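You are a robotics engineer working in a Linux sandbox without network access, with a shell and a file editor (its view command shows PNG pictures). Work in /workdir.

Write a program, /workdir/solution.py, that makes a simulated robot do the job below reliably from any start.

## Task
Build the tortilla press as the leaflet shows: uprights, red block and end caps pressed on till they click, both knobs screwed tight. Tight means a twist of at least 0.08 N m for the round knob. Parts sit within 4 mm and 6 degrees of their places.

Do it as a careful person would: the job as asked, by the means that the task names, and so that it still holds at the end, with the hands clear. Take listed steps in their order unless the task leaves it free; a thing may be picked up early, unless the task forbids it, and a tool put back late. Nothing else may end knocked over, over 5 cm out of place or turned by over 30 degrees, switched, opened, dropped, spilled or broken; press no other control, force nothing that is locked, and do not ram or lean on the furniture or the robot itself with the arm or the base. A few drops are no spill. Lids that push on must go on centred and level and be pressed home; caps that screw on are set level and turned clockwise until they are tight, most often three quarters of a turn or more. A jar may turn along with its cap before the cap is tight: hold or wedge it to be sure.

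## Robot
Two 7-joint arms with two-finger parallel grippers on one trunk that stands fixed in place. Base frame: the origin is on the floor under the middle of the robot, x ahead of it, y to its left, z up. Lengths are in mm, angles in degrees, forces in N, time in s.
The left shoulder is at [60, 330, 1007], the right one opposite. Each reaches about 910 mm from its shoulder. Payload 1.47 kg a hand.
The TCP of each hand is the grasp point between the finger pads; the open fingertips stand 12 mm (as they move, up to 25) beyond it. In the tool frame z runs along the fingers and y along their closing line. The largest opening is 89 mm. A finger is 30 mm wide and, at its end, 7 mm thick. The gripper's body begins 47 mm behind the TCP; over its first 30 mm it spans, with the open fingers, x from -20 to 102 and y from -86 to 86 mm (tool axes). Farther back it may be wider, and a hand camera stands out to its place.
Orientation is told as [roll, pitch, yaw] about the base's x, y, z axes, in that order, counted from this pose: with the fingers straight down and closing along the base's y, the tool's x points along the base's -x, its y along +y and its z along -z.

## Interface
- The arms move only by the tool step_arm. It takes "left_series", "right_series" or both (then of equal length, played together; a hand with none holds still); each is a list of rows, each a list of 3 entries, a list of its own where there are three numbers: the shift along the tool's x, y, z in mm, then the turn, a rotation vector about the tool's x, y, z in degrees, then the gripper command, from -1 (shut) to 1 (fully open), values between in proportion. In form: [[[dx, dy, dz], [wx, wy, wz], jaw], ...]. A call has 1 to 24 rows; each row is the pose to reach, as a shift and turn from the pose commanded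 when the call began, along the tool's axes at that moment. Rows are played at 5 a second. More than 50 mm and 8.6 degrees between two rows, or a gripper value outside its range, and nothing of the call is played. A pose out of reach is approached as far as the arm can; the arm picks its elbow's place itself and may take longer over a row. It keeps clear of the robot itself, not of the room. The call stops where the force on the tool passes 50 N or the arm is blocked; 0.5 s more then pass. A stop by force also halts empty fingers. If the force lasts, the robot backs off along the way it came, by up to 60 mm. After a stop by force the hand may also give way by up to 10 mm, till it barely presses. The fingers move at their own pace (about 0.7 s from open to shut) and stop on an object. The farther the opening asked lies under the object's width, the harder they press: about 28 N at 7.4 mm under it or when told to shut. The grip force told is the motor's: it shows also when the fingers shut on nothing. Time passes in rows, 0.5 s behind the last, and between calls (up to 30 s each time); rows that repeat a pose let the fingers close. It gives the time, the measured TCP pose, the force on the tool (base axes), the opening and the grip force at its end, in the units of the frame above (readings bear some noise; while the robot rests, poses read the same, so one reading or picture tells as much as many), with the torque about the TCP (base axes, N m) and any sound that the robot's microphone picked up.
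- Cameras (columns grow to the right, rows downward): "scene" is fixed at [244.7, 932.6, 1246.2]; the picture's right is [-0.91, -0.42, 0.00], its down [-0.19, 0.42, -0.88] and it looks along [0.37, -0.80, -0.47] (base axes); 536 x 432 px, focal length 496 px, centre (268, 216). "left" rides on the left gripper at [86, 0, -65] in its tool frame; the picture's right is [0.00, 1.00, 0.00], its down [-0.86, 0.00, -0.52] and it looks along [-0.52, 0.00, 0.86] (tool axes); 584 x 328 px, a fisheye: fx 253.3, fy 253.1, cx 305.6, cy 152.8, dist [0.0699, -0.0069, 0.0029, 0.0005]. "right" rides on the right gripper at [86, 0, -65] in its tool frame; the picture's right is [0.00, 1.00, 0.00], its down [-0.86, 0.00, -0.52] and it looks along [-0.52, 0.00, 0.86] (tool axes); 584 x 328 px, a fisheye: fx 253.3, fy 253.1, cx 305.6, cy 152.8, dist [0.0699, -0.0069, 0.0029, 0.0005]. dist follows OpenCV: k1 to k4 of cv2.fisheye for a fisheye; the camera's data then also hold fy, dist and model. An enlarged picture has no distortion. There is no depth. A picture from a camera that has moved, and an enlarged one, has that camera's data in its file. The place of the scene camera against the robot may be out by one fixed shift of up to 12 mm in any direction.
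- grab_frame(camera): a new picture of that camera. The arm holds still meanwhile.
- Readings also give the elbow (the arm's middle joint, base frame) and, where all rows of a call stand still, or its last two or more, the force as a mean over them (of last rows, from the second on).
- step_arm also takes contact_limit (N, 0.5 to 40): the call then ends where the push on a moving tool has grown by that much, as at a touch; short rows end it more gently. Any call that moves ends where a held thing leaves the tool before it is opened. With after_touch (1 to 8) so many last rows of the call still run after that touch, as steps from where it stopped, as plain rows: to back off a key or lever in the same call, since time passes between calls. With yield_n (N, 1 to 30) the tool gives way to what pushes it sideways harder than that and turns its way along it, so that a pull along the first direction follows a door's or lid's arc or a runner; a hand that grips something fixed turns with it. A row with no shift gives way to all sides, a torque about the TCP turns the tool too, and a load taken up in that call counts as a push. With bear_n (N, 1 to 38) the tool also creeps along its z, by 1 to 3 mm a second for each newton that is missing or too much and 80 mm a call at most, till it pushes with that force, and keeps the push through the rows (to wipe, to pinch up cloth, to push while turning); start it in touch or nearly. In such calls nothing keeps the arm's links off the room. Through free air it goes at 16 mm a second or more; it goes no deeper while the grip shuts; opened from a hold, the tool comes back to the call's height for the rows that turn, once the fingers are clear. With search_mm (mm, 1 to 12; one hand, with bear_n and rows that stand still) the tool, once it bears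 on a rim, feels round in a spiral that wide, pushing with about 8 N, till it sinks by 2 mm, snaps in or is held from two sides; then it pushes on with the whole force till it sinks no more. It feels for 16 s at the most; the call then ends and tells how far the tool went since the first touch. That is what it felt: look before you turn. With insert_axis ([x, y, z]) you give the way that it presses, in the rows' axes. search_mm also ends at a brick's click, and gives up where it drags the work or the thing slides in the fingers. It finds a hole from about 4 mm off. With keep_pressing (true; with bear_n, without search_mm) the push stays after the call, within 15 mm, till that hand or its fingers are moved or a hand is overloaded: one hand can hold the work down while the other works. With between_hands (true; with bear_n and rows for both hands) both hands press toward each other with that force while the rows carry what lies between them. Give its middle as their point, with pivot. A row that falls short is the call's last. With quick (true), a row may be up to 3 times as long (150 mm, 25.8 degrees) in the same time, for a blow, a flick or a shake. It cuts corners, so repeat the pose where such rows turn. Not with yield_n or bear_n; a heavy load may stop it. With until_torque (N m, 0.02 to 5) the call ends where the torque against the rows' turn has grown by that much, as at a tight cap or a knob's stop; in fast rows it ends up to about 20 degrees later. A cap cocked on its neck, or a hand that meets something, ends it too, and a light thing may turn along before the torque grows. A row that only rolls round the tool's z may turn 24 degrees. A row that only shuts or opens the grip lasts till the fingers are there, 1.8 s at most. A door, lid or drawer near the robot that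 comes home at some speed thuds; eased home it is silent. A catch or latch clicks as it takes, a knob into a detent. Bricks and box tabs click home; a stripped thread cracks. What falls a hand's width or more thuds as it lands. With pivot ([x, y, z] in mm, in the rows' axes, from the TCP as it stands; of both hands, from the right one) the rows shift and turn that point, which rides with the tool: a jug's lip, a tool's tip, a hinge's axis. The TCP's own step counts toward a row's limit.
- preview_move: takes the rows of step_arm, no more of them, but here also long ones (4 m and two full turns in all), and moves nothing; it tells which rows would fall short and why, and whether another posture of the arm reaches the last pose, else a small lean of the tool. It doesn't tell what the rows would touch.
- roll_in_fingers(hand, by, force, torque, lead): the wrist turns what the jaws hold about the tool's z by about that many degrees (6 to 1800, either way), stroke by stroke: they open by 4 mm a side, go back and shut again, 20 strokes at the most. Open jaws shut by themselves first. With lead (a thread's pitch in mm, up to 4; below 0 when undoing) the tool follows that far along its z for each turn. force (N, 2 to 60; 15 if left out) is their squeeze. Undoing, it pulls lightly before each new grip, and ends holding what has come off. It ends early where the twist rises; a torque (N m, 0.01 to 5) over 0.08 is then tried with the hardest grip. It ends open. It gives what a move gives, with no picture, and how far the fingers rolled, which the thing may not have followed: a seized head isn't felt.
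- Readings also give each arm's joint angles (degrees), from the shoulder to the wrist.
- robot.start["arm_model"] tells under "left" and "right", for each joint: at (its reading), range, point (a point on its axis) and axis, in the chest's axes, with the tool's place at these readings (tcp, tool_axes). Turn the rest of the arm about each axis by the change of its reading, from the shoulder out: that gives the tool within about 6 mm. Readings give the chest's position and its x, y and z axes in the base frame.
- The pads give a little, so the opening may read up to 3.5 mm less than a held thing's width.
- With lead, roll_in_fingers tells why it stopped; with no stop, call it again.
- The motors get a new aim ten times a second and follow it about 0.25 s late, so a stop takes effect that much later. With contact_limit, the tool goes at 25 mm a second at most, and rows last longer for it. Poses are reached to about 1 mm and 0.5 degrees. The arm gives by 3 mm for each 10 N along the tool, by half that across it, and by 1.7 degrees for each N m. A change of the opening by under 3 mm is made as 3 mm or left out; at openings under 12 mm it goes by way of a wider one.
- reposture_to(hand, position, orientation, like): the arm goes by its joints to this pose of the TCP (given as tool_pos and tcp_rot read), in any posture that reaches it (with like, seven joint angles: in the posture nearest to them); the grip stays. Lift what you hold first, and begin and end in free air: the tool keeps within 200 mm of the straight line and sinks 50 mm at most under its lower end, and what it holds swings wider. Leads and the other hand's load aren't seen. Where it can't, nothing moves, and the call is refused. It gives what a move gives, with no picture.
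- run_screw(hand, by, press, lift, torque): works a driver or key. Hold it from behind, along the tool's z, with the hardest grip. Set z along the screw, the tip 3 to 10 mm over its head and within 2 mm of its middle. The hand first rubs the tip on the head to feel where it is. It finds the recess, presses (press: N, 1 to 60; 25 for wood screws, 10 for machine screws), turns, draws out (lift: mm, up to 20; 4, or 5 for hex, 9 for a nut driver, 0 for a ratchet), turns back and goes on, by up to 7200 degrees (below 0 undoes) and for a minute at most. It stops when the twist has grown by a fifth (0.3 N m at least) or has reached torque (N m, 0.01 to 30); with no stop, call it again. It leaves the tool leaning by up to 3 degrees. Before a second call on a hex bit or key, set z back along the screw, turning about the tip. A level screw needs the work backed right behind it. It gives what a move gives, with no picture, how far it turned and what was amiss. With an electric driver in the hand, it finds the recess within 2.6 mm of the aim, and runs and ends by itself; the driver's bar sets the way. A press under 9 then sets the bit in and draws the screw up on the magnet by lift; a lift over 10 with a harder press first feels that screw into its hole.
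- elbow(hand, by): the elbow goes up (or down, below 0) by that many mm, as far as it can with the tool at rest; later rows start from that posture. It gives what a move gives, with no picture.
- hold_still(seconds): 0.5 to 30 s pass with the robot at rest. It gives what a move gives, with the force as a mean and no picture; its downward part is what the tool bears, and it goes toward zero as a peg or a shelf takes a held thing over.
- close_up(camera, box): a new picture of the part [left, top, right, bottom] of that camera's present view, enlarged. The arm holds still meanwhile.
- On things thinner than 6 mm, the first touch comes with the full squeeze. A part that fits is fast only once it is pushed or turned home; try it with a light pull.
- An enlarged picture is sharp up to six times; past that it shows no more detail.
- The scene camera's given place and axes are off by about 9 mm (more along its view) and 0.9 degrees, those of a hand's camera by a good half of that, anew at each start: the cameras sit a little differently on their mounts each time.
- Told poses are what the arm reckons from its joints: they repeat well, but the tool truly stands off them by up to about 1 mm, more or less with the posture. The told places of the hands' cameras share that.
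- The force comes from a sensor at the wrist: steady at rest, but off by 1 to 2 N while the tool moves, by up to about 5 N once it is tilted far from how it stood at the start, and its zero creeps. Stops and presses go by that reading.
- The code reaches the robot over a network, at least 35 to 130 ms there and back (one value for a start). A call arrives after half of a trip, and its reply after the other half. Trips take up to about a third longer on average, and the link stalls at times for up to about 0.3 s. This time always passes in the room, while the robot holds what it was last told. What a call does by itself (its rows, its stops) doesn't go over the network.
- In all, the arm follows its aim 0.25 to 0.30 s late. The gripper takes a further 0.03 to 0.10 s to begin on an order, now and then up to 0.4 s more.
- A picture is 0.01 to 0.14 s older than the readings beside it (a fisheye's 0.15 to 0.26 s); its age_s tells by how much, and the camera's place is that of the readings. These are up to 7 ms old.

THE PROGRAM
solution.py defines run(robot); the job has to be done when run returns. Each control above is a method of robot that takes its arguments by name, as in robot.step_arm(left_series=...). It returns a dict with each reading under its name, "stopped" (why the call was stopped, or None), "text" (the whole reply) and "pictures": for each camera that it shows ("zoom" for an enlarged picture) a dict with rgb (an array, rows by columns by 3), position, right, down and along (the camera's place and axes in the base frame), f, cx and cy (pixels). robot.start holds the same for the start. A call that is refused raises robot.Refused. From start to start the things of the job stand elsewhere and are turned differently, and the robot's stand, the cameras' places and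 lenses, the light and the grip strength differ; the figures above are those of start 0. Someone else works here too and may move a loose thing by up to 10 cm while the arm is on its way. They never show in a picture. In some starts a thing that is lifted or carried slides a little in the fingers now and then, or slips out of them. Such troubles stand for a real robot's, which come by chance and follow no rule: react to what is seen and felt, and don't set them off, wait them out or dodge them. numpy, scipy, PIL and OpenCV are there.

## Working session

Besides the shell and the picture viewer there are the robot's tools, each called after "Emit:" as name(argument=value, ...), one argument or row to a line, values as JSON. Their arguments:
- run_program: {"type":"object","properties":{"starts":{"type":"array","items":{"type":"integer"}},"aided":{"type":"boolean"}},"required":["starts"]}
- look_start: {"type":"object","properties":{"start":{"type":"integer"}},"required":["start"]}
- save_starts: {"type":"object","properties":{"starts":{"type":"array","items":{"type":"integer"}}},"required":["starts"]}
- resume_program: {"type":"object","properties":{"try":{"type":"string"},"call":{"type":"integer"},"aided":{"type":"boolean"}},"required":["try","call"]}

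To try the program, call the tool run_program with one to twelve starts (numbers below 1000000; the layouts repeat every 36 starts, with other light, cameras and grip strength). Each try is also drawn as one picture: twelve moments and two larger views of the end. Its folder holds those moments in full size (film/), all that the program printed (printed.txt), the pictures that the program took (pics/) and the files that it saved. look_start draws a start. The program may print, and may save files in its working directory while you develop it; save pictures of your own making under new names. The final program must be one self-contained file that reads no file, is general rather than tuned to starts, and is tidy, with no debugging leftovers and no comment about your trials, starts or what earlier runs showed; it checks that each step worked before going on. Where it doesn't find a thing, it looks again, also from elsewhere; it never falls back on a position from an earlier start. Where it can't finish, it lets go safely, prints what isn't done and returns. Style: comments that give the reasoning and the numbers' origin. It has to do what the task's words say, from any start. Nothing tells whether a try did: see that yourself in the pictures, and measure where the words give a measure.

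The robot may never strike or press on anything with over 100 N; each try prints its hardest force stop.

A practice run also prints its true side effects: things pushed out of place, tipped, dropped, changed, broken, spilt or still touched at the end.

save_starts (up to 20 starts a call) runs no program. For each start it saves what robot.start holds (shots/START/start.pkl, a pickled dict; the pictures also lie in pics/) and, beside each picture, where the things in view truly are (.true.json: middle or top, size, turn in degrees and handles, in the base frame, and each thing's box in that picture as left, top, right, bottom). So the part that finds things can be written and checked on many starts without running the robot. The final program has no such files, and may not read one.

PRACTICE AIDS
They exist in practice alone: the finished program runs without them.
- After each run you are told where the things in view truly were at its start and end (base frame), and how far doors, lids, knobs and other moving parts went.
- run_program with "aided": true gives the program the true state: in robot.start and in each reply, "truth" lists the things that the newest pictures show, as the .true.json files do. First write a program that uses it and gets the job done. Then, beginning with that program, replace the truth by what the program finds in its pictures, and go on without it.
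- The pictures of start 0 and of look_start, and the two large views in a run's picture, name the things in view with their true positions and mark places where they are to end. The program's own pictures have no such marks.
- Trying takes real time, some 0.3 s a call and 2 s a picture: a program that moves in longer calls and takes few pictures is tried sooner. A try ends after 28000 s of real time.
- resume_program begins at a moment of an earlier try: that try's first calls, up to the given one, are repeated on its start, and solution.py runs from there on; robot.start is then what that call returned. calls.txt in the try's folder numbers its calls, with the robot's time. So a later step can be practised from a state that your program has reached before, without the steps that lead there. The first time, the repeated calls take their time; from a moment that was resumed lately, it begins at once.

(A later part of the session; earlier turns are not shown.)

View /tmp/m.png

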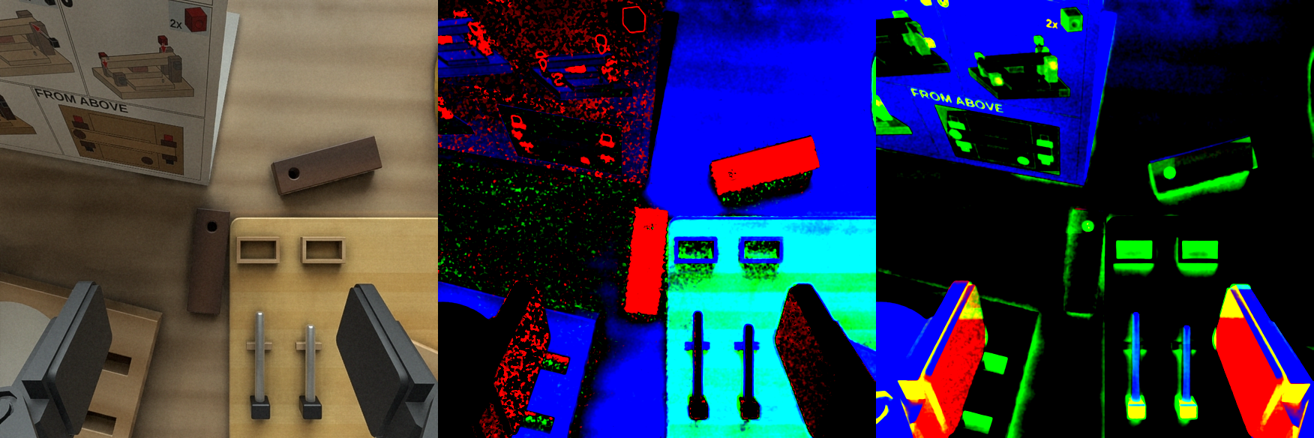

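```bash
cd /workdir && wc -l src/*.py dev/*.py
```

```text
    90 src/a_geom.py
   125 src/b_shape.py
   219 src/c_parts.py
   175 src/d_vision.py
   167 src/e_arm.py
   128 src/f_bench.py
   176 src/g_plan.py
   183 src/h_find.py
   186 src/i_hands.py
    94 src/j_base.py
    16 dev/build.py
   106 dev/debug.py
     9 dev/lib.py
    50 dev/lib0.py
    19 dev/m1.py
    59 dev/m2.py
    23 dev/m3.py
    12 dev/m4.py
    18 dev/m5.py
    74 dev/measure.py
    16 dev/mont.py
    28 dev/t_col.py
    21 dev/t_find.py
    25 dev/t_plan.py
    10 dev/truth.py
    22 dev/x1.py
    20 dev/x2.py
    13 dev/x3.py
  2084 total
```

```bash
cd /workdir && cat src/a_geom.py src/b_shape.py src/c_parts.py
```

```text
import copy
import functools
import itertools

import cv2
import numpy as np
from scipy.spatial.transform import Rotation

# ----------------------------------------------------------------------------
# Poses: 4 x 4 matrices, lengths in mm, angles in degrees
# ----------------------------------------------------------------------------
X, Y, Z = AXES = np.eye(3)


def vec(*values):
    return np.array(values, float)


def unit(v):
    return v / np.maximum(np.linalg.norm(v, axis=-1, keepdims=True), 1e-9)


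def turn(axis, degrees):
    return Rotation.from_rotvec(np.asarray(axis, float) * degrees, degrees=True).as_matrix()


def pose(position=(0, 0, 0), rotation=None):
    T = np.eye(4)
    T[:3, 3] = position
    if rotation is not None:
        T[:3, :3] = rotation
    return T


def inv(T):
    return pose(-T[:3, :3].T @ T[:3, 3], T[:3, :3].T)


def apply(T, points):
    return np.asarray(points, float) @ T[:3, :3].T + T[:3, 3]


def apply_each(stack, points):
    """The points under each pose of a stack."""
    return np.asarray(points, float) @ stack[:, :3, :3].transpose(0, 2, 1) + stack[:, None, :3, 3]


def shifted(T, offset):
    """T moved by an offset that is given in the outer frame."""
    return pose(offset) @ T


def nudged(T, step):
    """T moved by step[:3] and turned about its own origin by step[3:], in the outer axes."""
    return pose(T[:3, 3] + step[:3], turn(step[3:], 1) @ T[:3, :3])


def rotvec(R):
    return Rotation.from_matrix(R).as_rotvec(degrees=True)


def difference(A, B):
    """The step that nudges B into A."""
    return np.r_[A[:3, 3] - B[:3, 3], rotvec(A[:3, :3] @ B[:3, :3].T)]


def gap(A, B):
    """Distance and angle between two poses."""
    step = difference(A, B)
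    return np.linalg.norm(step[:3]), np.linalg.norm(step[3:])


def angle(a, b):
    return np.degrees(np.arccos(np.clip(unit(a) @ unit(b), -1, 1)))


def heading(v):
    return np.degrees(np.arctan2(v[1], v[0]))


def wrap(degrees):
    return (degrees + 180) % 360 - 180


def aligning(a, b):
    """The smallest rotation that takes direction a to direction b."""
    axis = np.cross(a, b)
    if np.linalg.norm(axis) < 1e-6:
        axis = np.cross(a, X if abs(unit(a)[0]) < 0.9 else Y)
    return turn(unit(axis), angle(a, b))


# ----------------------------------------------------------------------------
# Shapes: boxes and rods, with the edges and colours that a camera can see of them
# ----------------------------------------------------------------------------
PLAIN, HOLE, METAL = range(3)   # kinds of edge
COLOURS = ("wood", "yellow", "brown", "red", "black", "pale", "steel", "hole", "gaudy")
FLAT = 1e-3                     # length of the second normal of an edge that has no second face


class Shape:
    """A rigid thing. Each edge sample is a short piece of a rounded edge: a point on the axis
    of the rounding, the edge's direction, both faces' normals, the radius, a weight and a kind.
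    Each spot is a surface point with its colour, a weight and its normal."""

    def __init__(self, name, spacing=4.0):
        self.name, self.spacing = name, spacing
        self.boxes, self.rods, self.samples, self.spots = [], [], [], []

    def line(self, a, b, n1, n2, rounding=0.0, weight=1.0, kind=PLAIN):
        length = np.linalg.norm(b - a)
        margin = min(0.25, (1.5 + rounding) / length)
        for s in np.linspace(margin, 1 - margin, max(2, int(length / self.spacing))):
            point = a + s * (b - a) - rounding * (n1 + n2)
            self.samples.append(np.r_[point, unit(b - a), n1, n2, rounding, weight, kind])

    def ring(self, centre, normal, radius, side=1.0, rounding=0.0, weight=1.0, kind=PLAIN):
        """The rim of a rod's end. A mere mark on a face has no side face, told by side = FLAT;
        a hole's rim has side = -FLAT, which points to its dark side."""
        u = unit(np.cross(normal, X if abs(normal[0]) < 0.9 else Y))
        for a in np.linspace(0, 360, max(14, int(6.3 * radius / self.spacing)), endpoint=False):
            out = turn(normal, a) @ u
            point = centre + radius * out - rounding * (normal + side * out)
            self.samples.append(np.r_[point, np.cross(normal, out), normal, side * out, rounding, weight, kind])

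    def hole(self, centre, normal, radius, weight=1.0):
        self.ring(centre, normal, radius, -FLAT, weight=weight, kind=HOLE)
        self.spot("hole", centre, normal, 4)

    def spot(self, colour, point, normal, weight=1.0):
        self.spots.append(np.r_[point, COLOURS.index(colour), weight, normal])

    def box(self, low, high, rounding=0.0, weight=1.0, colour=None):
        low, high = vec(*low), vec(*high)
        self.boxes.append((low, high))
        for k in range(3):
            i, j = (k + 1) % 3, (k + 2) % 3
            for si, sj in itertools.product((-1, 1), repeat=2) if weight else ():
                a = low.copy()
                a[i], a[j] = (low, high)[si > 0][i], (low, high)[sj > 0][j]
                self.line(a, a + AXES[k] * (high - low), si * AXES[i], sj * AXES[j], rounding, weight)
            for side, u, v in itertools.product((0, 1), (0.25, 0.75), (0.25, 0.75)) if colour else ():
                share = side * AXES[k] + u * AXES[i] + v * AXES[j]
                self.spot(colour, low + share * (high - low), (2 * side - 1) * AXES[k])

    def rod(self, x, y, z0, z1, radius, weight=1.0, kind=PLAIN, colour=None):
        """A cylinder along z. Its two outlines are samples with no normals, one for each side."""
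        self.rods.append((vec(x, y, (z0 + z1) / 2), radius, (z1 - z0) / 2))
        for z in np.linspace(z0 + 1.5, z1 - 1.5, max(3, int((z1 - z0) / self.spacing))):
            for side in (-1, 1):
                self.samples.append(np.r_[x, y, z, side * Z, np.zeros(6), radius, weight, kind])
        for share, a in itertools.product((0.3, 0.7), range(0, 360, 45)) if colour else ():
            out = turn(Z, a) @ X
            self.spot(colour, vec(x, y, z0 + share * (z1 - z0)) + radius * out, out)

    def done(self):
        self.samples = np.array(self.samples).reshape(-1, 15)
        self.spots = np.array(self.spots).reshape(-1, 8)
        corners = [low + vec(*share) * (high - low) for low, high in self.boxes
                   for share in itertools.product((0, 1), repeat=3)]
        corners += [centre + turn(Z, a) @ vec(radius, 0, side * half) for centre, radius, half in self.rods
                    for a in range(0, 360, 30) for side in (-1, 1)]
        self.corners = np.array(corners)
        self.core = np.array([low + share * (high - low) for low, high in self.boxes for share in (0.3, 0.5, 0.7)]
                             + [centre for centre, _, _ in self.rods])
        self.middle = (self.corners.min(0) + self.corners.max(0)) / 2
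        self.radius = np.linalg.norm(self.corners - self.middle, axis=1).max()
        return self

    def distance(self, points):
        """Signed distance from the surface, below 0 inside."""
        offsets = [np.abs(points - (low + high) / 2) - (high - low) / 2 for low, high in self.boxes]
        for centre, radius, half in self.rods:
            d = points - centre
            offsets.append(np.stack([np.hypot(d[..., 0], d[..., 1]) - radius, np.abs(d[..., 2]) - half], -1))
        return np.min([np.linalg.norm(np.maximum(q, 0), axis=-1) + np.minimum(q.max(-1), 0) for q in offsets], 0)

    def hides(self, points, eye, grow):
        """Which points have some of the shape, grown by so many mm, between them and the eye."""
        ray = eye - points
        ray = np.where(np.abs(ray) < 1e-9, 1e-9, ray)
        hidden = np.zeros(len(points), bool)
        for low, high in self.boxes:
            t0, t1 = (low - grow - points) / ray, (high + grow - points) / ray
            hidden |= np.maximum(np.minimum(t0, t1).max(1), 0) < np.minimum(np.maximum(t0, t1).min(1), 1)
        for centre, radius, half in self.rods:
            d = points - centre
            a = (ray[:, :2] ** 2).sum(1)
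            nearest = -(d[:, :2] * ray[:, :2]).sum(1) / a
            square = nearest ** 2 - ((d[:, :2] ** 2).sum(1) - (radius + grow) ** 2) / a
            chord = np.sqrt(np.maximum(square, 0))
            t0, t1 = (-half - grow - d[:, 2]) / ray[:, 2], (half + grow - d[:, 2]) / ray[:, 2]
            enter = np.maximum(np.maximum(nearest - chord, np.minimum(t0, t1)), 0)
            hidden |= (square > 0) & (enter < np.minimum(np.minimum(nearest + chord, np.maximum(t0, t1)), 1))
        return hidden

    def seen_spots(self, eye):
        facing = (self.spots[:, 5:] * unit(eye - self.spots[:, :3])).sum(1) > 0.3
        return self.spots[facing & ~self.hides(self.spots[:, :3], eye, -0.9)]

    def edges(self, eye):
        """The edge samples that an eye sees: points, directions, weights, kinds and second normals."""
        s = self.samples
        axis, along, n1, n2, radius = s[:, :3], s[:, 3:6], s[:, 6:9], s[:, 9:12], s[:, 12:13]
        sight = unit(eye - axis)
        f1, f2 = (n1 * sight).sum(1), (n2 * sight).sum(1)
        outward = unit(np.cross(along, sight))
        outward *= np.where(((n1 + n2) * outward).sum(1) < 0, -1, 1)[:, None]
        crease = (f1 > 0.05) & (f2 > 0.05)
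        points = axis + radius * np.where(crease[:, None], unit(n1 + n2), outward)
        # Between two faces of one colour an edge is faint and its highlight wanders.
        weight = s[:, 13] * np.where(crease, 0.4, 1.0)
        seen = (~n1.any(1) | (np.maximum(f1, f2) > 0.15)) & ~self.hides(points, eye, -0.9)
        seen &= np.abs((along * sight).sum(1)) < 0.95
        return points[seen], along[seen], weight[seen], s[seen, 14], n2[seen]


# ----------------------------------------------------------------------------
# The kit. All sizes were measured on enlarged pictures of the parts.
# The press frame lies in the middle of the base's top, x toward the tall posts.
# As the leaflet shows, the pins go in along +y, from the side of the plate's stud.
# ----------------------------------------------------------------------------
BASE_HEIGHT = 34.0
MORTISE_DEPTH = 23.0
HINGE_X = 105.0                 # the cheeks stand at -105, the posts at +105
CHEEK_Y, POST_Y = 32.0, 25.0    # middles of the mortises
PLATE_HINGE_Z, LEVER_HINGE_Z = 26.0, 71.0
SIDES = (X, -X, Y, -Y, Z, -Z)


def kit_part(shape, colour, symmetry, rests, holds, grams, perches=()):
    """symmetry: how many turns about z leave it the same. rests: its directions that can point up
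    while it lies safely; perches: those in which it may be found, but is not to be set down.
    holds: (closing axis, width, points to grip about) for the fingers."""
    shape.colour, shape.rests, shape.perches, shape.holds, shape.grams = colour, rests, perches, holds, grams
    shape.twins = [pose(rotation=turn(Z, 360 * k / symmetry)) for k in range(symmetry)]
    return shape.done()


def make_base():
    s = Shape("base", 5)
    s.box((-140, -85, -BASE_HEIGHT), (140, 85, 0), weight=0.6)
    for x, y in ((-HINGE_X, CHEEK_Y), (-HINGE_X, -CHEEK_Y), (HINGE_X, POST_Y), (HINGE_X, -POST_Y)):
        for side in (-1, 1):
            s.line(vec(x - 18.4, y + side * 9.4, 0), vec(x + 18.4, y + side * 9.4, 0), Z, -side * FLAT * Y, 0, 2, HOLE)
            s.line(vec(x + side * 18.4, y - 9.4, 0), vec(x + side * 18.4, y + 9.4, 0), Z, -side * FLAT * X, 0, 2, HOLE)
    s.ring(vec(0, 0, 0.2), Z, 68, FLAT)
    for a in range(0, 360, 30):
        s.spot("pale", turn(Z, a) @ vec(55, 0, 0), Z)
    return kit_part(s, "wood", 1, [Z], [], 1000)


def make_upright(name, length, hole_z):
    """Origin in the middle; the hole is at the +z end and runs along y."""
    s = Shape(name, 3)
    s.box((-18, -9, -length / 2), (18, 9, length / 2), 1.0, colour="brown")
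    for side in (-1, 1):
        s.hole(vec(0, side * 9, hole_z + MORTISE_DEPTH - length / 2), side * Y, 5.9)
    # Held 45 mm or more over its foot, it can go 10 mm into the mortise with the fingers clear.
    points = [vec(0, 0, z - length / 2) for z in np.arange(length - 12, 20, -11)]
    return kit_part(s, "brown", 2, [Y, X], [(X, 36, points), (Y, 18, points)], 0.42 * length, [Z, -Z])


def add_stud(s, x, y, z):
    s.rod(x, y, z, z + 11, 3, kind=METAL, colour="steel")
    s.ring(vec(x, y, z + 11), Z, 3, rounding=0.6, kind=METAL)
    s.spot("steel", vec(x, y, z + 11), Z, 6)


def make_plate():
    """Origin in the middle of the underside; the rib's tongue points along -x."""
    s = Shape("plate", 5)
    s.box((-75, -75, 0), (75, 75, 14), 0.5, colour="wood")
    s.box((-120, -22, 14), (60, 22, 38), 0.7, colour="wood")
    s.hole(vec(-15, 0, 38), Z, 5.4, 2)
    for side in (-1, 1):
        s.hole(vec(-HINGE_X, side * 22, PLATE_HINGE_Z), side * Y, 5.7)
    add_stud(s, 45, -53, 14)
    # Slab and rib together balance at x = -11.
    return kit_part(s, "wood", 1, [Z], [(Y, 44, [vec(-11, 0, 26)])], 300)


def make_lever():
    """Origin in the middle of the bar; the hole is at the +x end."""
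    s = Shape("lever", 5)
    s.box((-127.5, -15, -13), (127.5, 15, 13), 1.0, colour="wood")
    for side in (-1, 1):
        s.hole(vec(112.5, side * 15, 0), side * Y, 5.9)
    add_stud(s, -109.5, 0, 13)
    points = [vec(x, 0, 0) for x in (0, -20, 20)]
    return kit_part(s, "wood", 1, [Z], [(Y, 30, points), (Z, 26, points)], 120, [Y, -Y])


def make_block():
    """Origin at the root of its peg. It can balance on the peg, or tip over it to one side."""
    s = Shape("block", 3)
    s.box((-28, -16, 0), (28, 16, 20), 1.0, colour="red")
    s.rod(0, 0, -13, 0, 5, 0.5)
    perches = [Z, turn(X, -48) @ Z, turn(Y, 29) @ Z]
    holds = [(Y, 32, [vec(x, 0, 10) for x in (0, -14, 14)]), (X, 56, [vec(0, 0, 10)])]
    return kit_part(s, "red", 2, [-Z, Y, X], holds, 25, perches)


def make_pin(name, length):
    """Origin under the head; the shaft runs along +z."""
    s = Shape(name, 2.5)
    s.box((-10, -10, -16), (10, 10, 0), 1.5, colour="black")
    s.rod(0, 0, 0, length, 5, kind=METAL, colour="steel")
    s.ring(vec(0, 0, length), Z, 5, rounding=1, weight=2, kind=METAL)
    points = [vec(0, 0, z) for z in (-10, -14, -18, -22)]
    return kit_part(s, "black", 4, [X], [(X, 20, points)], 60)


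def make_cap():
    """Origin at the mouth of its bore; the body lies along +z."""
    s = Shape("cap", 2)
    s.box((-10, -10, 0), (10, 10, 18), 1.0, colour="red")
    s.hole(vec(0, 0, 0), -Z, 5.5)
    points = [vec(0, 0, z) for z in (10, 14, 18, 22)]
    return kit_part(s, "red", 4, [X, Z, -Z], [(X, 20, points)], 8)


def make_knob():
    """Origin at the mouth of its thread. On its side it leans on head and foot, 17 degrees off level."""
    s = Shape("knob", 2)
    s.rod(0, 0, 0, 15, 9, colour="brown")
    s.rod(0, 0, 19, 30, 15, colour="brown")
    s.rods[-1] = (vec(0, 0, 24.5), 15, 7.5)     # the solid head includes its cone and its rounded top
    s.ring(vec(0, 0, 0), -Z, 9)
    s.ring(vec(0, 0, 19), -Z, 15)
    s.ring(vec(0, 0, 32), Z, 15, rounding=3)
    s.hole(vec(0, 0, 0), -Z, 3.3, 0.5)
    s.spot("brown", vec(0, 0, 32), Z, 4)
    return kit_part(s, "brown", 24, [Z, -Z, turn(X, -73) @ Z], [(X, 30, [vec(0, 0, 25)])], 10)


def make_board(name, fittings):
    """A 330 x 240 mm tray, origin in the middle of its top, with its low frames and rests."""
    s = Shape(name, 8)
    s.box((-165, -120, -10), (165, 120, 0), 1.0)
    for x, y in itertools.product(np.linspace(-150, 150, 7), np.linspace(-105, 105, 5)):
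        s.spot("yellow", vec(x, y, 0), Z)
    for x, y, length, width, height in fittings:
        s.box((x - length / 2, y - width / 2, 0), (x + length / 2, y + width / 2, height), weight=2)
    return kit_part(s, "yellow", 1, [Z], [], 0)


def make_leaflet():
    """An A3 card that leans back by 27 degrees; z runs up along it from the middle of its lower edge."""
    s = Shape("leaflet", 12)
    s.box((0, -210, 0), (3, 210, 297), weight=0)
    s.line(vec(0, -210, 0), vec(0, 210, 0), -X, -Z)
    for side in (-1, 1):    # only its lower part is in the pictures that look down on the table
        s.line(vec(0, side * 210, 0), vec(0, side * 210, 110), -X, side * Y, weight=2)
    for y, z in itertools.product(np.linspace(-200, 200, 11), (6, 30, 60)):
        s.spot("pale", vec(0, y, z), -X)
    return kit_part(s, "pale", 1, [turn(Y, -27) @ Z], [], 0)


def make_clutter():
    """A column of space over a spot where gloves or a cloth lie; they are about 100 mm high."""
    s = Shape("clutter")
    s.box((-20, -20, 0), (20, 20, 100), weight=0)
    return kit_part(s, "gaudy", 1, [Z], [], 0)


LEAFLET, CLUTTER = make_leaflet(), make_clutter()
BASE, PLATE, LEVER, BLOCK, CAP, KNOB = make_base(), make_plate(), make_lever(), make_block(), make_cap(), make_knob()
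CHEEK = make_upright("cheek", 68, PLATE_HINGE_Z)
POST = make_upright("post", 112, LEVER_HINGE_Z)
LONG_PIN, SHORT_PIN = make_pin("long pin", 94), make_pin("short pin", 80)
PLATE_BOARD = make_board("plate board", [(-125, 5, 28, 45, 10), (-125, 75, 28, 45, 10), (90, -87, 56, 32, 16)])
LEVER_BOARD = make_board("lever board", [(130, 88, 28, 45, 10), (130, 19, 28, 45, 10),
                                         (27, 88, 7, 28, 5), (26, 34, 7, 28, 5)])

# Where each part belongs, in the press frame.
ALONG_PIN = turn(X, -90)
CHEEK_SEATS = [pose((-HINGE_X, y, 34 - MORTISE_DEPTH)) for y in (CHEEK_Y, -CHEEK_Y)]
POST_SEATS = [pose((HINGE_X, y, 56 - MORTISE_DEPTH)) for y in (POST_Y, -POST_Y)]
PLATE_SEAT = pose()
LONG_PIN_SEAT = pose((-HINGE_X, -CHEEK_Y - 9, PLATE_HINGE_Z), ALONG_PIN)
BLOCK_SEAT = pose((-15, 0, 38))
LEVER_SEAT = pose((HINGE_X - 112.5, 0, LEVER_HINGE_Z))
SHORT_PIN_SEAT = pose((HINGE_X, -POST_Y - 9, LEVER_HINGE_Z), ALONG_PIN)
CAP_SEATS = [pose((HINGE_X, POST_Y + 9, LEVER_HINGE_Z), ALONG_PIN),
             pose((-HINGE_X, CHEEK_Y + 9, PLATE_HINGE_Z), ALONG_PIN)]
KNOB_SEATS = [PLATE_SEAT @ pose((45, -53, 14)), LEVER_SEAT @ pose((-109.5, 0, 13))]


# ----------------------------------------------------------------------------
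# The hand, in the tool frame, measured on pictures from the other hand
# ----------------------------------------------------------------------------
CAMERA_MOUNT = pose((86, 0, -65), np.array([Y, unit(vec(-0.855, 0, -0.519)), unit(vec(-0.519, 0, 0.855))]).T)
FULL_OPENING = 88.8


def tip_reach(opening):
    """How far the fingertips stand beyond the TCP: they swing on 55 mm links."""
    return np.sqrt(55 ** 2 - (opening / 2 - 8.9) ** 2) - 30


def knuckle(opening):
    """(y, z) of the outer corner of a finger's linkage."""
    table = (0, 22, 53, 89)
    return np.interp(opening, table, (52, 63, 76, 87)), np.interp(opening, table, (-37, -43, -52, -68))


def hand_shape(opening):
    """The parts of the hand that stand in its own camera's view."""
    s, half, tip = Shape("hand"), opening / 2, tip_reach(opening)
    for side in (-1, 1):
        for x, y0, y1, z0, z1 in ((15, 0, 7, -40, 0), (8, 7, 13, -45, -7), (14, 3, 20, -75, -39), (12, 15, 45, -75, -48)):
            low, high = sorted((side * (half + y0), side * (half + y1)))
            s.box((-x, low, tip + z0), (x, high, tip + z1), weight=0)
    s.box((-25, -55, -150), (28, 55, -46), weight=0)
    return s.done()


def hand_balls(opening):
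    """The hand as balls: x, y, z, radius, and the share of a safety margin that each needs.
    The pads are known best and have to come closest."""
    half, tip = opening / 2, tip_reach(opening)
    corner_y, corner_z = knuckle(opening)
    finger = [(x, half + 3.5, tip - z, 3.5, 0) for x in (-11.5, -4, 4, 11.5) for z in (3.5, 11, 19, 27, 36)]
    finger += [(0, half + 6.5, tip - z, 6.5, 0.1) for z in (13, 22, 31, 40)]
    finger += [(x, half + y, tip - z, 7.5, 0.2) for x in (-6, 6) for y, z in ((12, 46), (21, 53), (29, 60))]
    finger += [(0, corner_y - 8, corner_z - 2, 9, 0.4), (0, (corner_y + half + 21) / 2, (corner_z + tip - 62) / 2, 9, 0.4)]
    balls = finger + [(x, -y, z, r, share) for x, y, z, r, share in finger]
    balls += [(x, y, -59, 13, 0.4) for x in (-8, 15) for y in (-40, -20, 0, 20, 40)]
    balls += [(0, y, z, r, 1) for y in (-25, 0, 25) for z, r in ((-85, 30), (-120, 36))]
    balls += [(-43, 0, z, 20, 1) for z in (-112, -138)]
    balls += [(90, 0, -72, 21, 0.6), (68, 0, -94, 11, 1), (50, 0, -108, 11, 1)]
    balls += [(0, 0, z, 43, 1) for z in (-160, -195, -230, -260)]
    return np.array(balls)
```

```bash
cd /workdir && cat src/d_vision.py src/e_arm.py
```

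```text
# ----------------------------------------------------------------------------
# Pictures, and fitting a shape's edges to them
# ----------------------------------------------------------------------------
class View:
    """An enlarged picture of a hand's camera: a plain pinhole picture."""

    def __init__(self, picture, arm):
        self.arm, self.opening, self.hand = arm, arm.opening, hand_shape(arm.opening)
        axes = np.array([picture["right"], picture["down"], picture["along"]], float).T
        self.told = pose(picture["position"], Rotation.from_matrix(axes).as_matrix())
        self.tool = arm.pose
        self.carried = [(arm.held.shape, self.tool @ arm.in_hand, 1.0)] if arm.held else []
        self.focal, self.centre = picture["f"], vec(picture["cx"], picture["cy"]) - 0.5
        self.rgb = np.asarray(picture["rgb"])
        self.size = vec(*self.rgb.shape[1::-1])
        self.blurs = {}

    @property
    def camera(self):
        return self.told @ self.arm.mount_error

    def from_tool(self):
        """The same picture with its place told in the tool frame, for fitting what the hand holds."""
        view = copy.copy(self)
        view.told, view.tool, view.carried = inv(self.tool) @ self.told, np.eye(4), []
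        return view

    def project(self, points):
        q = apply(inv(self.camera), points)
        return q[..., :2] / np.maximum(q[..., 2:], 1) * self.focal + self.centre

    def shows(self, points, border=3, screens=()):
        """Which points are in the picture and behind neither the fingers nor one of the screens."""
        uv, eye = self.project(points), self.camera[:3, 3]
        seen = ((uv > border) & (uv < self.size - 1 - border)).all(1)
        for shape, T, grow in [(self.hand, self.tool, 1.5)] + self.carried + [(shape, T, -0.3) for shape, T in screens]:
            back = inv(T)
            seen[seen] = ~shape.hides(apply(back, points[seen]), apply(back, eye), grow)
        return seen

    def blurred(self, sigma):
        level = round(2 * np.log2(sigma))
        if level not in self.blurs:
            self.blurs = dict(list(self.blurs.items())[-2:])
            self.blurs[level] = cv2.GaussianBlur(self.rgb.astype(np.float32), (0, 0), 2 ** (level / 2))
        return self.blurs[level]

    def colours(self):
        """How well each pixel matches each of COLOURS, 0 to 255. The camera's cast is taken out with the
        white of the base's disc, and brightness is told against the wood in the picture. The hue, from
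        red (0) to yellow (1), stays the same under the white sheen that glossy faces take on."""
        r, g, b = (self.blurred(1) / self.arm.white).transpose(2, 0, 1) + 1
        hue, vivid = (g - b) / np.maximum(r - b, 3), (r - b) / r
        wood = ramp(hue, 0.4, 0.47) * ramp(vivid, 0.12, 0.22)
        bright = r / (np.median(r[wood > 0.8]) if (wood > 0.8).mean() > 0.03 else 125)
        hole_width = 2 * int(0.04 * self.focal) + 1     # a 12 mm hole, from 150 mm or farther
        around = cv2.morphologyEx(r, cv2.MORPH_CLOSE, np.ones((hole_width, hole_width), np.uint8))
        pale = ramp(vivid, 0.22, 0.12) * ramp(bright, 0.42, 0.6)
        maps = {"wood": wood * ramp(vivid, 0.56, 0.46) * ramp(bright, 0.6, 0.85),
                "yellow": ramp(hue, 0.54, 0.59) * ramp(vivid, 0.33, 0.42),
                "brown": ramp(hue, 0.47, 0.41) * ramp(bright, 0.95, 0.75) * ramp(vivid, 0.02, 0.12)
                         * np.maximum(ramp(hue, 0.12, 0.2), ramp(vivid, 0.5, 0.35)),
                "red": ramp(hue, 0.24, 0.16) * ramp(vivid, 0.25, 0.42) * ramp(bright, 0.3, 0.5),
                "black": ramp(vivid, 0.25, 0.14) * ramp(bright, 0.6, 0.42),
                "pale": pale, "steel": ramp(vivid, 0.26, 0.14),
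                "hole": ramp(r / around, 0.8, 0.55), "gaudy": ramp(vivid, 0.6, 0.68)}
        return (255 * np.dstack([maps[name] for name in COLOURS])).astype(np.uint8)


def ramp(x, nought, one):
    return np.clip((x - nought) / (one - nought), 0, 1)


def sample(image, uv):
    uv = np.clip(uv, -1e4, 1e4).astype(np.float32)
    return cv2.remap(image, uv[..., 0], uv[..., 1], cv2.INTER_LINEAR, borderMode=cv2.BORDER_REPLICATE)


def contrast(slope):
    """The strength of a relative change of colour. Shadows change only the brightness, so hue counts more."""
    bright = slope.mean(-1, keepdims=True)
    return np.sqrt(bright[..., 0] ** 2 + 4 * ((slope - bright) ** 2).sum(-1))


class Crossings:
    """What a picture shows across each visible edge sample of a group of shapes, within span mm."""

    def __init__(self, view, members, T, screens, span):
        self.view = view
        eye = view.camera[:3, 3]
        self.scale = view.focal / max(apply(inv(view.camera), apply(T @ members[0][1], members[0][0].middle))[2], 60)
        step = max(1.0, span * self.scale / 9)
        self.steps = step * np.arange(-9, 10) if step > 1 else np.arange(-np.ceil(span * self.scale) - 2, np.ceil(span * self.scale) + 3)
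        columns = []
        for k, (shape, place) in enumerate(members):
            points, along, weight, kind, inward = shape.edges(apply(inv(T @ place), eye))
            others = [(s, T @ p) for s, p in members[:k] + members[k + 1:]]
            seen = view.shows(apply(T @ place, points), 4, list(screens) + others)
            R = place[:3, :3].T
            columns.append([c[seen] for c in (apply(place, points), along @ R, weight, kind, inward @ R)])
        self.points, along, self.weight, kind, inward = (np.concatenate(c) for c in zip(*columns))
        if not len(self.points):
            return
        self.uv = view.project(apply(T, self.points))
        tangent = unit(view.project(apply(T, self.points + along)) - self.uv)
        self.normal = np.c_[-tangent[:, 1], tangent[:, 0]]
        image = view.blurred(max(0.8, 0.6 * step))
        across = np.r_[self.steps[0] - step, self.steps, self.steps[-1] + step]
        line = self.uv[:, None] + across[None, :, None] * self.normal[:, None]
        colours = np.mean([sample(image, line + k * tangent[:, None]) for k in (-3, -1.5, 0, 1.5, 3)], 0)
        slope = (colours[:, 2:] - colours[:, :-2]) / (colours[:, 2:] + colours[:, :-2] + 40)
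        strength = contrast(slope)
        # A shiny rod has bright streaks of its own, so only its change from grey to wood counts.
        strength[kind == METAL] = 1.5 * np.abs(slope[..., 0] - slope[..., 2])[kind == METAL]
        darker = np.sign(((view.project(apply(T, self.points + unit(inward))) - self.uv) * self.normal).sum(1))
        strength[(kind == HOLE)[:, None] & (slope.mean(-1) * darker[:, None] > 0)] *= 0.2
        before, after = np.roll(strength, 1, 1), np.roll(strength, -1, 1)
        is_peak = (strength >= before) & (strength > after)
        is_peak[:, [0, -1]] = False
        self.peaks = self.steps + step * np.clip(0.5 * (before - after) / np.minimum(before + after - 2 * strength, -1e-9), -1, 1)
        # Grain and noise give about 0.01, the faintest true edges 0.02, dark parts 0.1 and more.
        self.merit = is_peak * strength ** 2 / (strength ** 2 + 0.025 ** 2) * (0.6 + 0.4 * strength / strength.max(1, keepdims=True).clip(1e-6))

    def match(self, T, spread):
        """For each sample, the way in mm to the best edge within about spread mm, and that edge's merit."""
        now = ((self.view.project(apply(T, self.points)) - self.uv) * self.normal).sum(1)
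        ways = (self.peaks - now[:, None]) / self.scale
        merit = self.merit * np.exp(-0.5 * (ways / max(spread, 1 / self.scale)) ** 2)
        rows, best = np.arange(len(now)), merit.argmax(1)
        return ways[rows, best], merit[rows, best]

    def slopes(self, T):
        """How each sample moves across its edge with a nudge of the group, and with one of the camera."""
        camera = self.view.camera
        world = apply(T, self.points)
        q = apply(inv(camera), world)
        g = np.c_[self.normal, -(self.normal * q[:, :2]).sum(1) / q[:, 2]] * self.view.focal / self.scale / q[:, 2:]
        outer = g @ camera[:3, :3].T
        return np.c_[outer, np.radians(np.cross(world - T[:3, 3], outer)), -g, -np.radians(np.cross(q, g))]


def fit(members, T, views, spread, spans=(6, 3, 1.5), screens=(), calibrate=False):
    """Moves a group of (shape, place) from T till its edges lie on those in the views.
    spread: how far T may be off, three lengths and three angles about the outer axes.
    With calibrate, the mounting error of the views' camera is found along with it.
    Returns the pose and the share of the visible edges that were found there, 0 to 1."""
    start, count = T, 12 if calibrate else 6
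    prior = 1 / np.r_[spread, 5, 5, 12, 1, 1, 1][:count] ** 2
    for span in spans:
        sets = [Crossings(view, members, T, screens, span) for view in views]
        sets = [c for c in sets if len(c.points) > 5]
        if not sets:
            return T, 0.0
        for share in (0.6, 0.45, 0.3, 0.3):
            offset = np.r_[difference(T, start), difference(views[0].arm.mount_error, np.eye(4))][:count]
            H, b = np.diag(prior), -prior * offset
            for c in sets:
                way, merit = c.match(T, share * span)
                # Errors of neighbouring samples go together: a picture is worth about 40 readings of 0.25 mm.
                w = c.weight * merit / (1 + (way / (0.3 * span)) ** 2) * min(1, 40 / c.weight.sum()) / 0.25 ** 2
                J = c.slopes(T)[:, :count]
                H, b = H + J.T @ (J * w[:, None]), b + J.T @ (w * way)
            step = np.linalg.solve(H, b)
            T = nudged(T, step[:6])
            if calibrate:
                views[0].arm.mount_error = views[0].arm.mount_error @ nudged(np.eye(4), step[6:])
    found = sum(c.weight @ c.match(T, 0.5 * spans[-1])[1] for c in sets)
    return T, found / sum(c.weight.sum() for c in sets)


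def alone(shape):
    return [(shape, np.eye(4))]


# ----------------------------------------------------------------------------
# The arms
# ----------------------------------------------------------------------------
DOWN = np.diag([-1.0, 1.0, -1.0])   # the tool's axes at roll, pitch and yaw 0
UPPER_ARM, FOREARM = 297.7, 351.2   # these four lengths are those of robot.start["arm_model"]
WRIST_BACK, WRIST_ASIDE = 247.0, 76.0
WRIST_RADIUS = 52.0


class Trouble(Exception):
    """A step did not work out."""


def hand_rotation(twist, swing=(0, 0, 0)):
    """The fingers down and turned by twist about the vertical, then swung by a level rotation vector."""
    return turn(swing, 1) @ turn(Z, twist) @ DOWN


def twist_and_swing(R):
    swing = aligning(-Z, R[:, 2])
    return heading(swing.T @ R @ DOWN @ X), rotvec(swing)


class Arm:
    def __init__(self, link, side):
        self.link, self.side = link, side
        self.sign = 1 if side == "left" else -1
        start = link.robot.start
        self.shoulder = vec(*start["chest position"]) + start["arm_model"][side]["point"][0]
        self.lens = {key: start["pictures"][side][key] for key in ("f", "fy", "cx", "cy", "dist")}
        self.picture_size = start["pictures"][side]["rgb"].shape[1::-1]
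        self.mount_error = np.eye(4)
        self.white = np.float32([1.07, 1.02, 0.91])     # warm daylight, until the disc has been seen
        self.asked_opening = FULL_OPENING
        self.held, self.in_hand, self.width = None, None, 0.0   # a Thing, its pose in the tool frame, the opening
        self.busy = False

    def reading(self, name):
        return np.array(self.link.last[f"{self.side}_{name}"], float)

    @property
    def pose(self):
        R = Rotation.from_euler("xyz", self.reading("tcp_rot"), degrees=True).as_matrix()
        return pose(self.reading("tool_pos"), R @ DOWN)

    @property
    def opening(self):
        return float(self.reading("opening"))

    @property
    def force(self):
        return self.reading("contact_force")

    @property
    def roll(self):
        return -self.sign * self.reading("joint angles")[6]

    @property
    def other(self):
        return self.link.arms[self.sign > 0]

    def balls(self):
        """The hand, roughly, for the other hand to keep clear of: x, y, z and radius."""
        balls = np.array([(0, 0, 8, 24), (0, 0, -20, 34), (0, 30, -55, 38), (0, -30, -55, 38), (0, 0, -110, 60),
                          (0, 0, -170, 48), (0, 0, -220, 48), (0, 0, -270, 48), (90, 0, -72, 24), (55, 0, -100, 20)], float)
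        return np.c_[apply(self.pose, balls[:, :3]), balls[:, 3]]

    def posture(self, tools):
        """For a stack of tool poses: the share of the arm's length needed, the last joint's angle
        (about the tool's z, 0 with the camera away from the shoulder) and the wrist's place."""
        z, hub = tools[..., :3, 2], tools[..., :3, 3] - WRIST_BACK * tools[..., :3, 2]
        out = hub - self.shoulder
        ahead = unit(np.cross(z, np.cross(Z, out)))
        wrist = hub - WRIST_ASIDE * ahead
        stretch = np.linalg.norm(wrist - self.shoulder, axis=-1) / (UPPER_ARM + FOREARM)
        x = tools[..., :3, 0]
        return stretch, np.degrees(np.arctan2((np.cross(ahead, x) * z).sum(-1), (ahead * x).sum(-1))), wrist

    def within_reach(self, T):
        """T, drawn level toward the shoulder if it needs over 95 % of the arm's length."""
        while self.posture(T)[0] > 0.95:
            T = shifted(T, 4 * unit((self.shoulder - self.posture(T)[2]) * (1, 1, 0.3)))
        return T

    def rows(self, poses):
        local = [inv(self.pose) @ T for T in poses]
        jaw = float(np.clip(2 * self.asked_opening / FULL_OPENING - 1, -1, 1))
        return [[T[:3, 3].tolist(), rotvec(T[:3, :3]).tolist(), jaw] for T in local]

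    def follow(self, poses, **options):
        """Plays poses, one a row, and tells why the arm stopped short, if it did."""
        for k in range(0, len(poses), 22):
            chunk = list(poses[k:k + 22])
            # The arm ends a little off its aim; a row more keeps the first step of a call legal.
            chunk = line_poses(self.pose, chunk[0], 49, 8.4) + chunk[1:]
            if len(chunk) > 24:
                return "it fell short"
            stopped = self.link.call("step_arm", **{self.side + "_series": self.rows(chunk)}, **options)["stopped"]
            if stopped:
                return stopped
        return None

    def move(self, T, step=45, **options):
        return self.follow(line_poses(self.pose, T, step), **options)

    def shift(self, offset, step=45, **options):
        return self.move(shifted(self.pose, offset), step, **options)

    def stay(self, count=1, **options):
        return self.link.call("step_arm", **{self.side + "_series": self.rows([self.pose] * count)}, **options)

    def grip(self, opening):
        self.asked_opening = opening
        self.stay()

    def reposture(self, T):
        """Goes to T by the joints, for when the last joint is wound up or the elbow has drifted."""
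        angles = Rotation.from_matrix(T[:3, :3] @ DOWN).as_euler("xyz", degrees=True)
        try:
            self.link.call("reposture_to", hand=self.side, position=T[:3, 3].tolist(), orientation=angles.tolist())
        except self.link.robot.Refused as refusal:
            raise Trouble(f"the {self.side} arm cannot take the pose: {refusal}") from refusal

    def look(self, point, radius):
        """An enlarged picture of so many mm around a point."""
        if self.link.moved:     # a picture is up to 0.26 s old, and the arm settles for some tenths more
            self.link.call("hold_still", seconds=0.5)
        q = apply(inv(self.pose @ CAMERA_MOUNT @ self.mount_error), point)
        x, y = q[:2] / max(q[2], 30)
        half = float(np.clip(radius * np.linalg.norm(q) / max(q[2], 30) ** 2, 0.2, 0.9))
        # The picture comes square, as wide as the box, so a flat box can reach past the fisheye's top.
        lens = self.lens
        K = np.array([[lens["f"], 0, lens["cx"]], [0, lens["fy"], lens["cy"]], [0, 0, 1]])
        ends = cv2.fisheye.distortPoints(np.array([[[x - half, y], [x + half, y]]]), K, vec(*lens["dist"]))[0]
        width, height = self.picture_size
        left = int(np.clip(ends[0, 0], 0, width - 60))
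        right = int(np.clip(ends[1, 0], left + 60, width))
        row = int(np.clip(ends[:, 1].mean(), 8, height - 8))
        reply = self.link.call("close_up", camera=self.side, box=[left, row - 8, right, row + 8])
        return View(reply["pictures"]["zoom"], self)


def line_poses(A, B, step, degrees=8.0):
    """Even steps from A to B, without A."""
    way = difference(B, A)
    count = int(max(1, np.ceil(np.linalg.norm(way[:3]) / step), np.ceil(np.linalg.norm(way[3:]) / degrees)))
    return [nudged(A, way * k / count) for k in range(1, count + 1)]


class Link:
    """Makes the calls and keeps the newest readings."""

    def __init__(self, robot):
        self.robot, self.last, self.moved = robot, robot.start, False
        self.clicks = 0
        self.arms = [Arm(self, "left"), Arm(self, "right")]

    def call(self, name, **arguments):
        reply = getattr(self.robot, name)(**arguments)
        if "left_tool_pos" in reply:
            self.last = reply
        self.moved = name not in ("hold_still", "close_up")
        self.clicks += "click" in reply["text"].lower()
        trace_call(self, name, arguments, reply)  # DEBUG
        return reply
```

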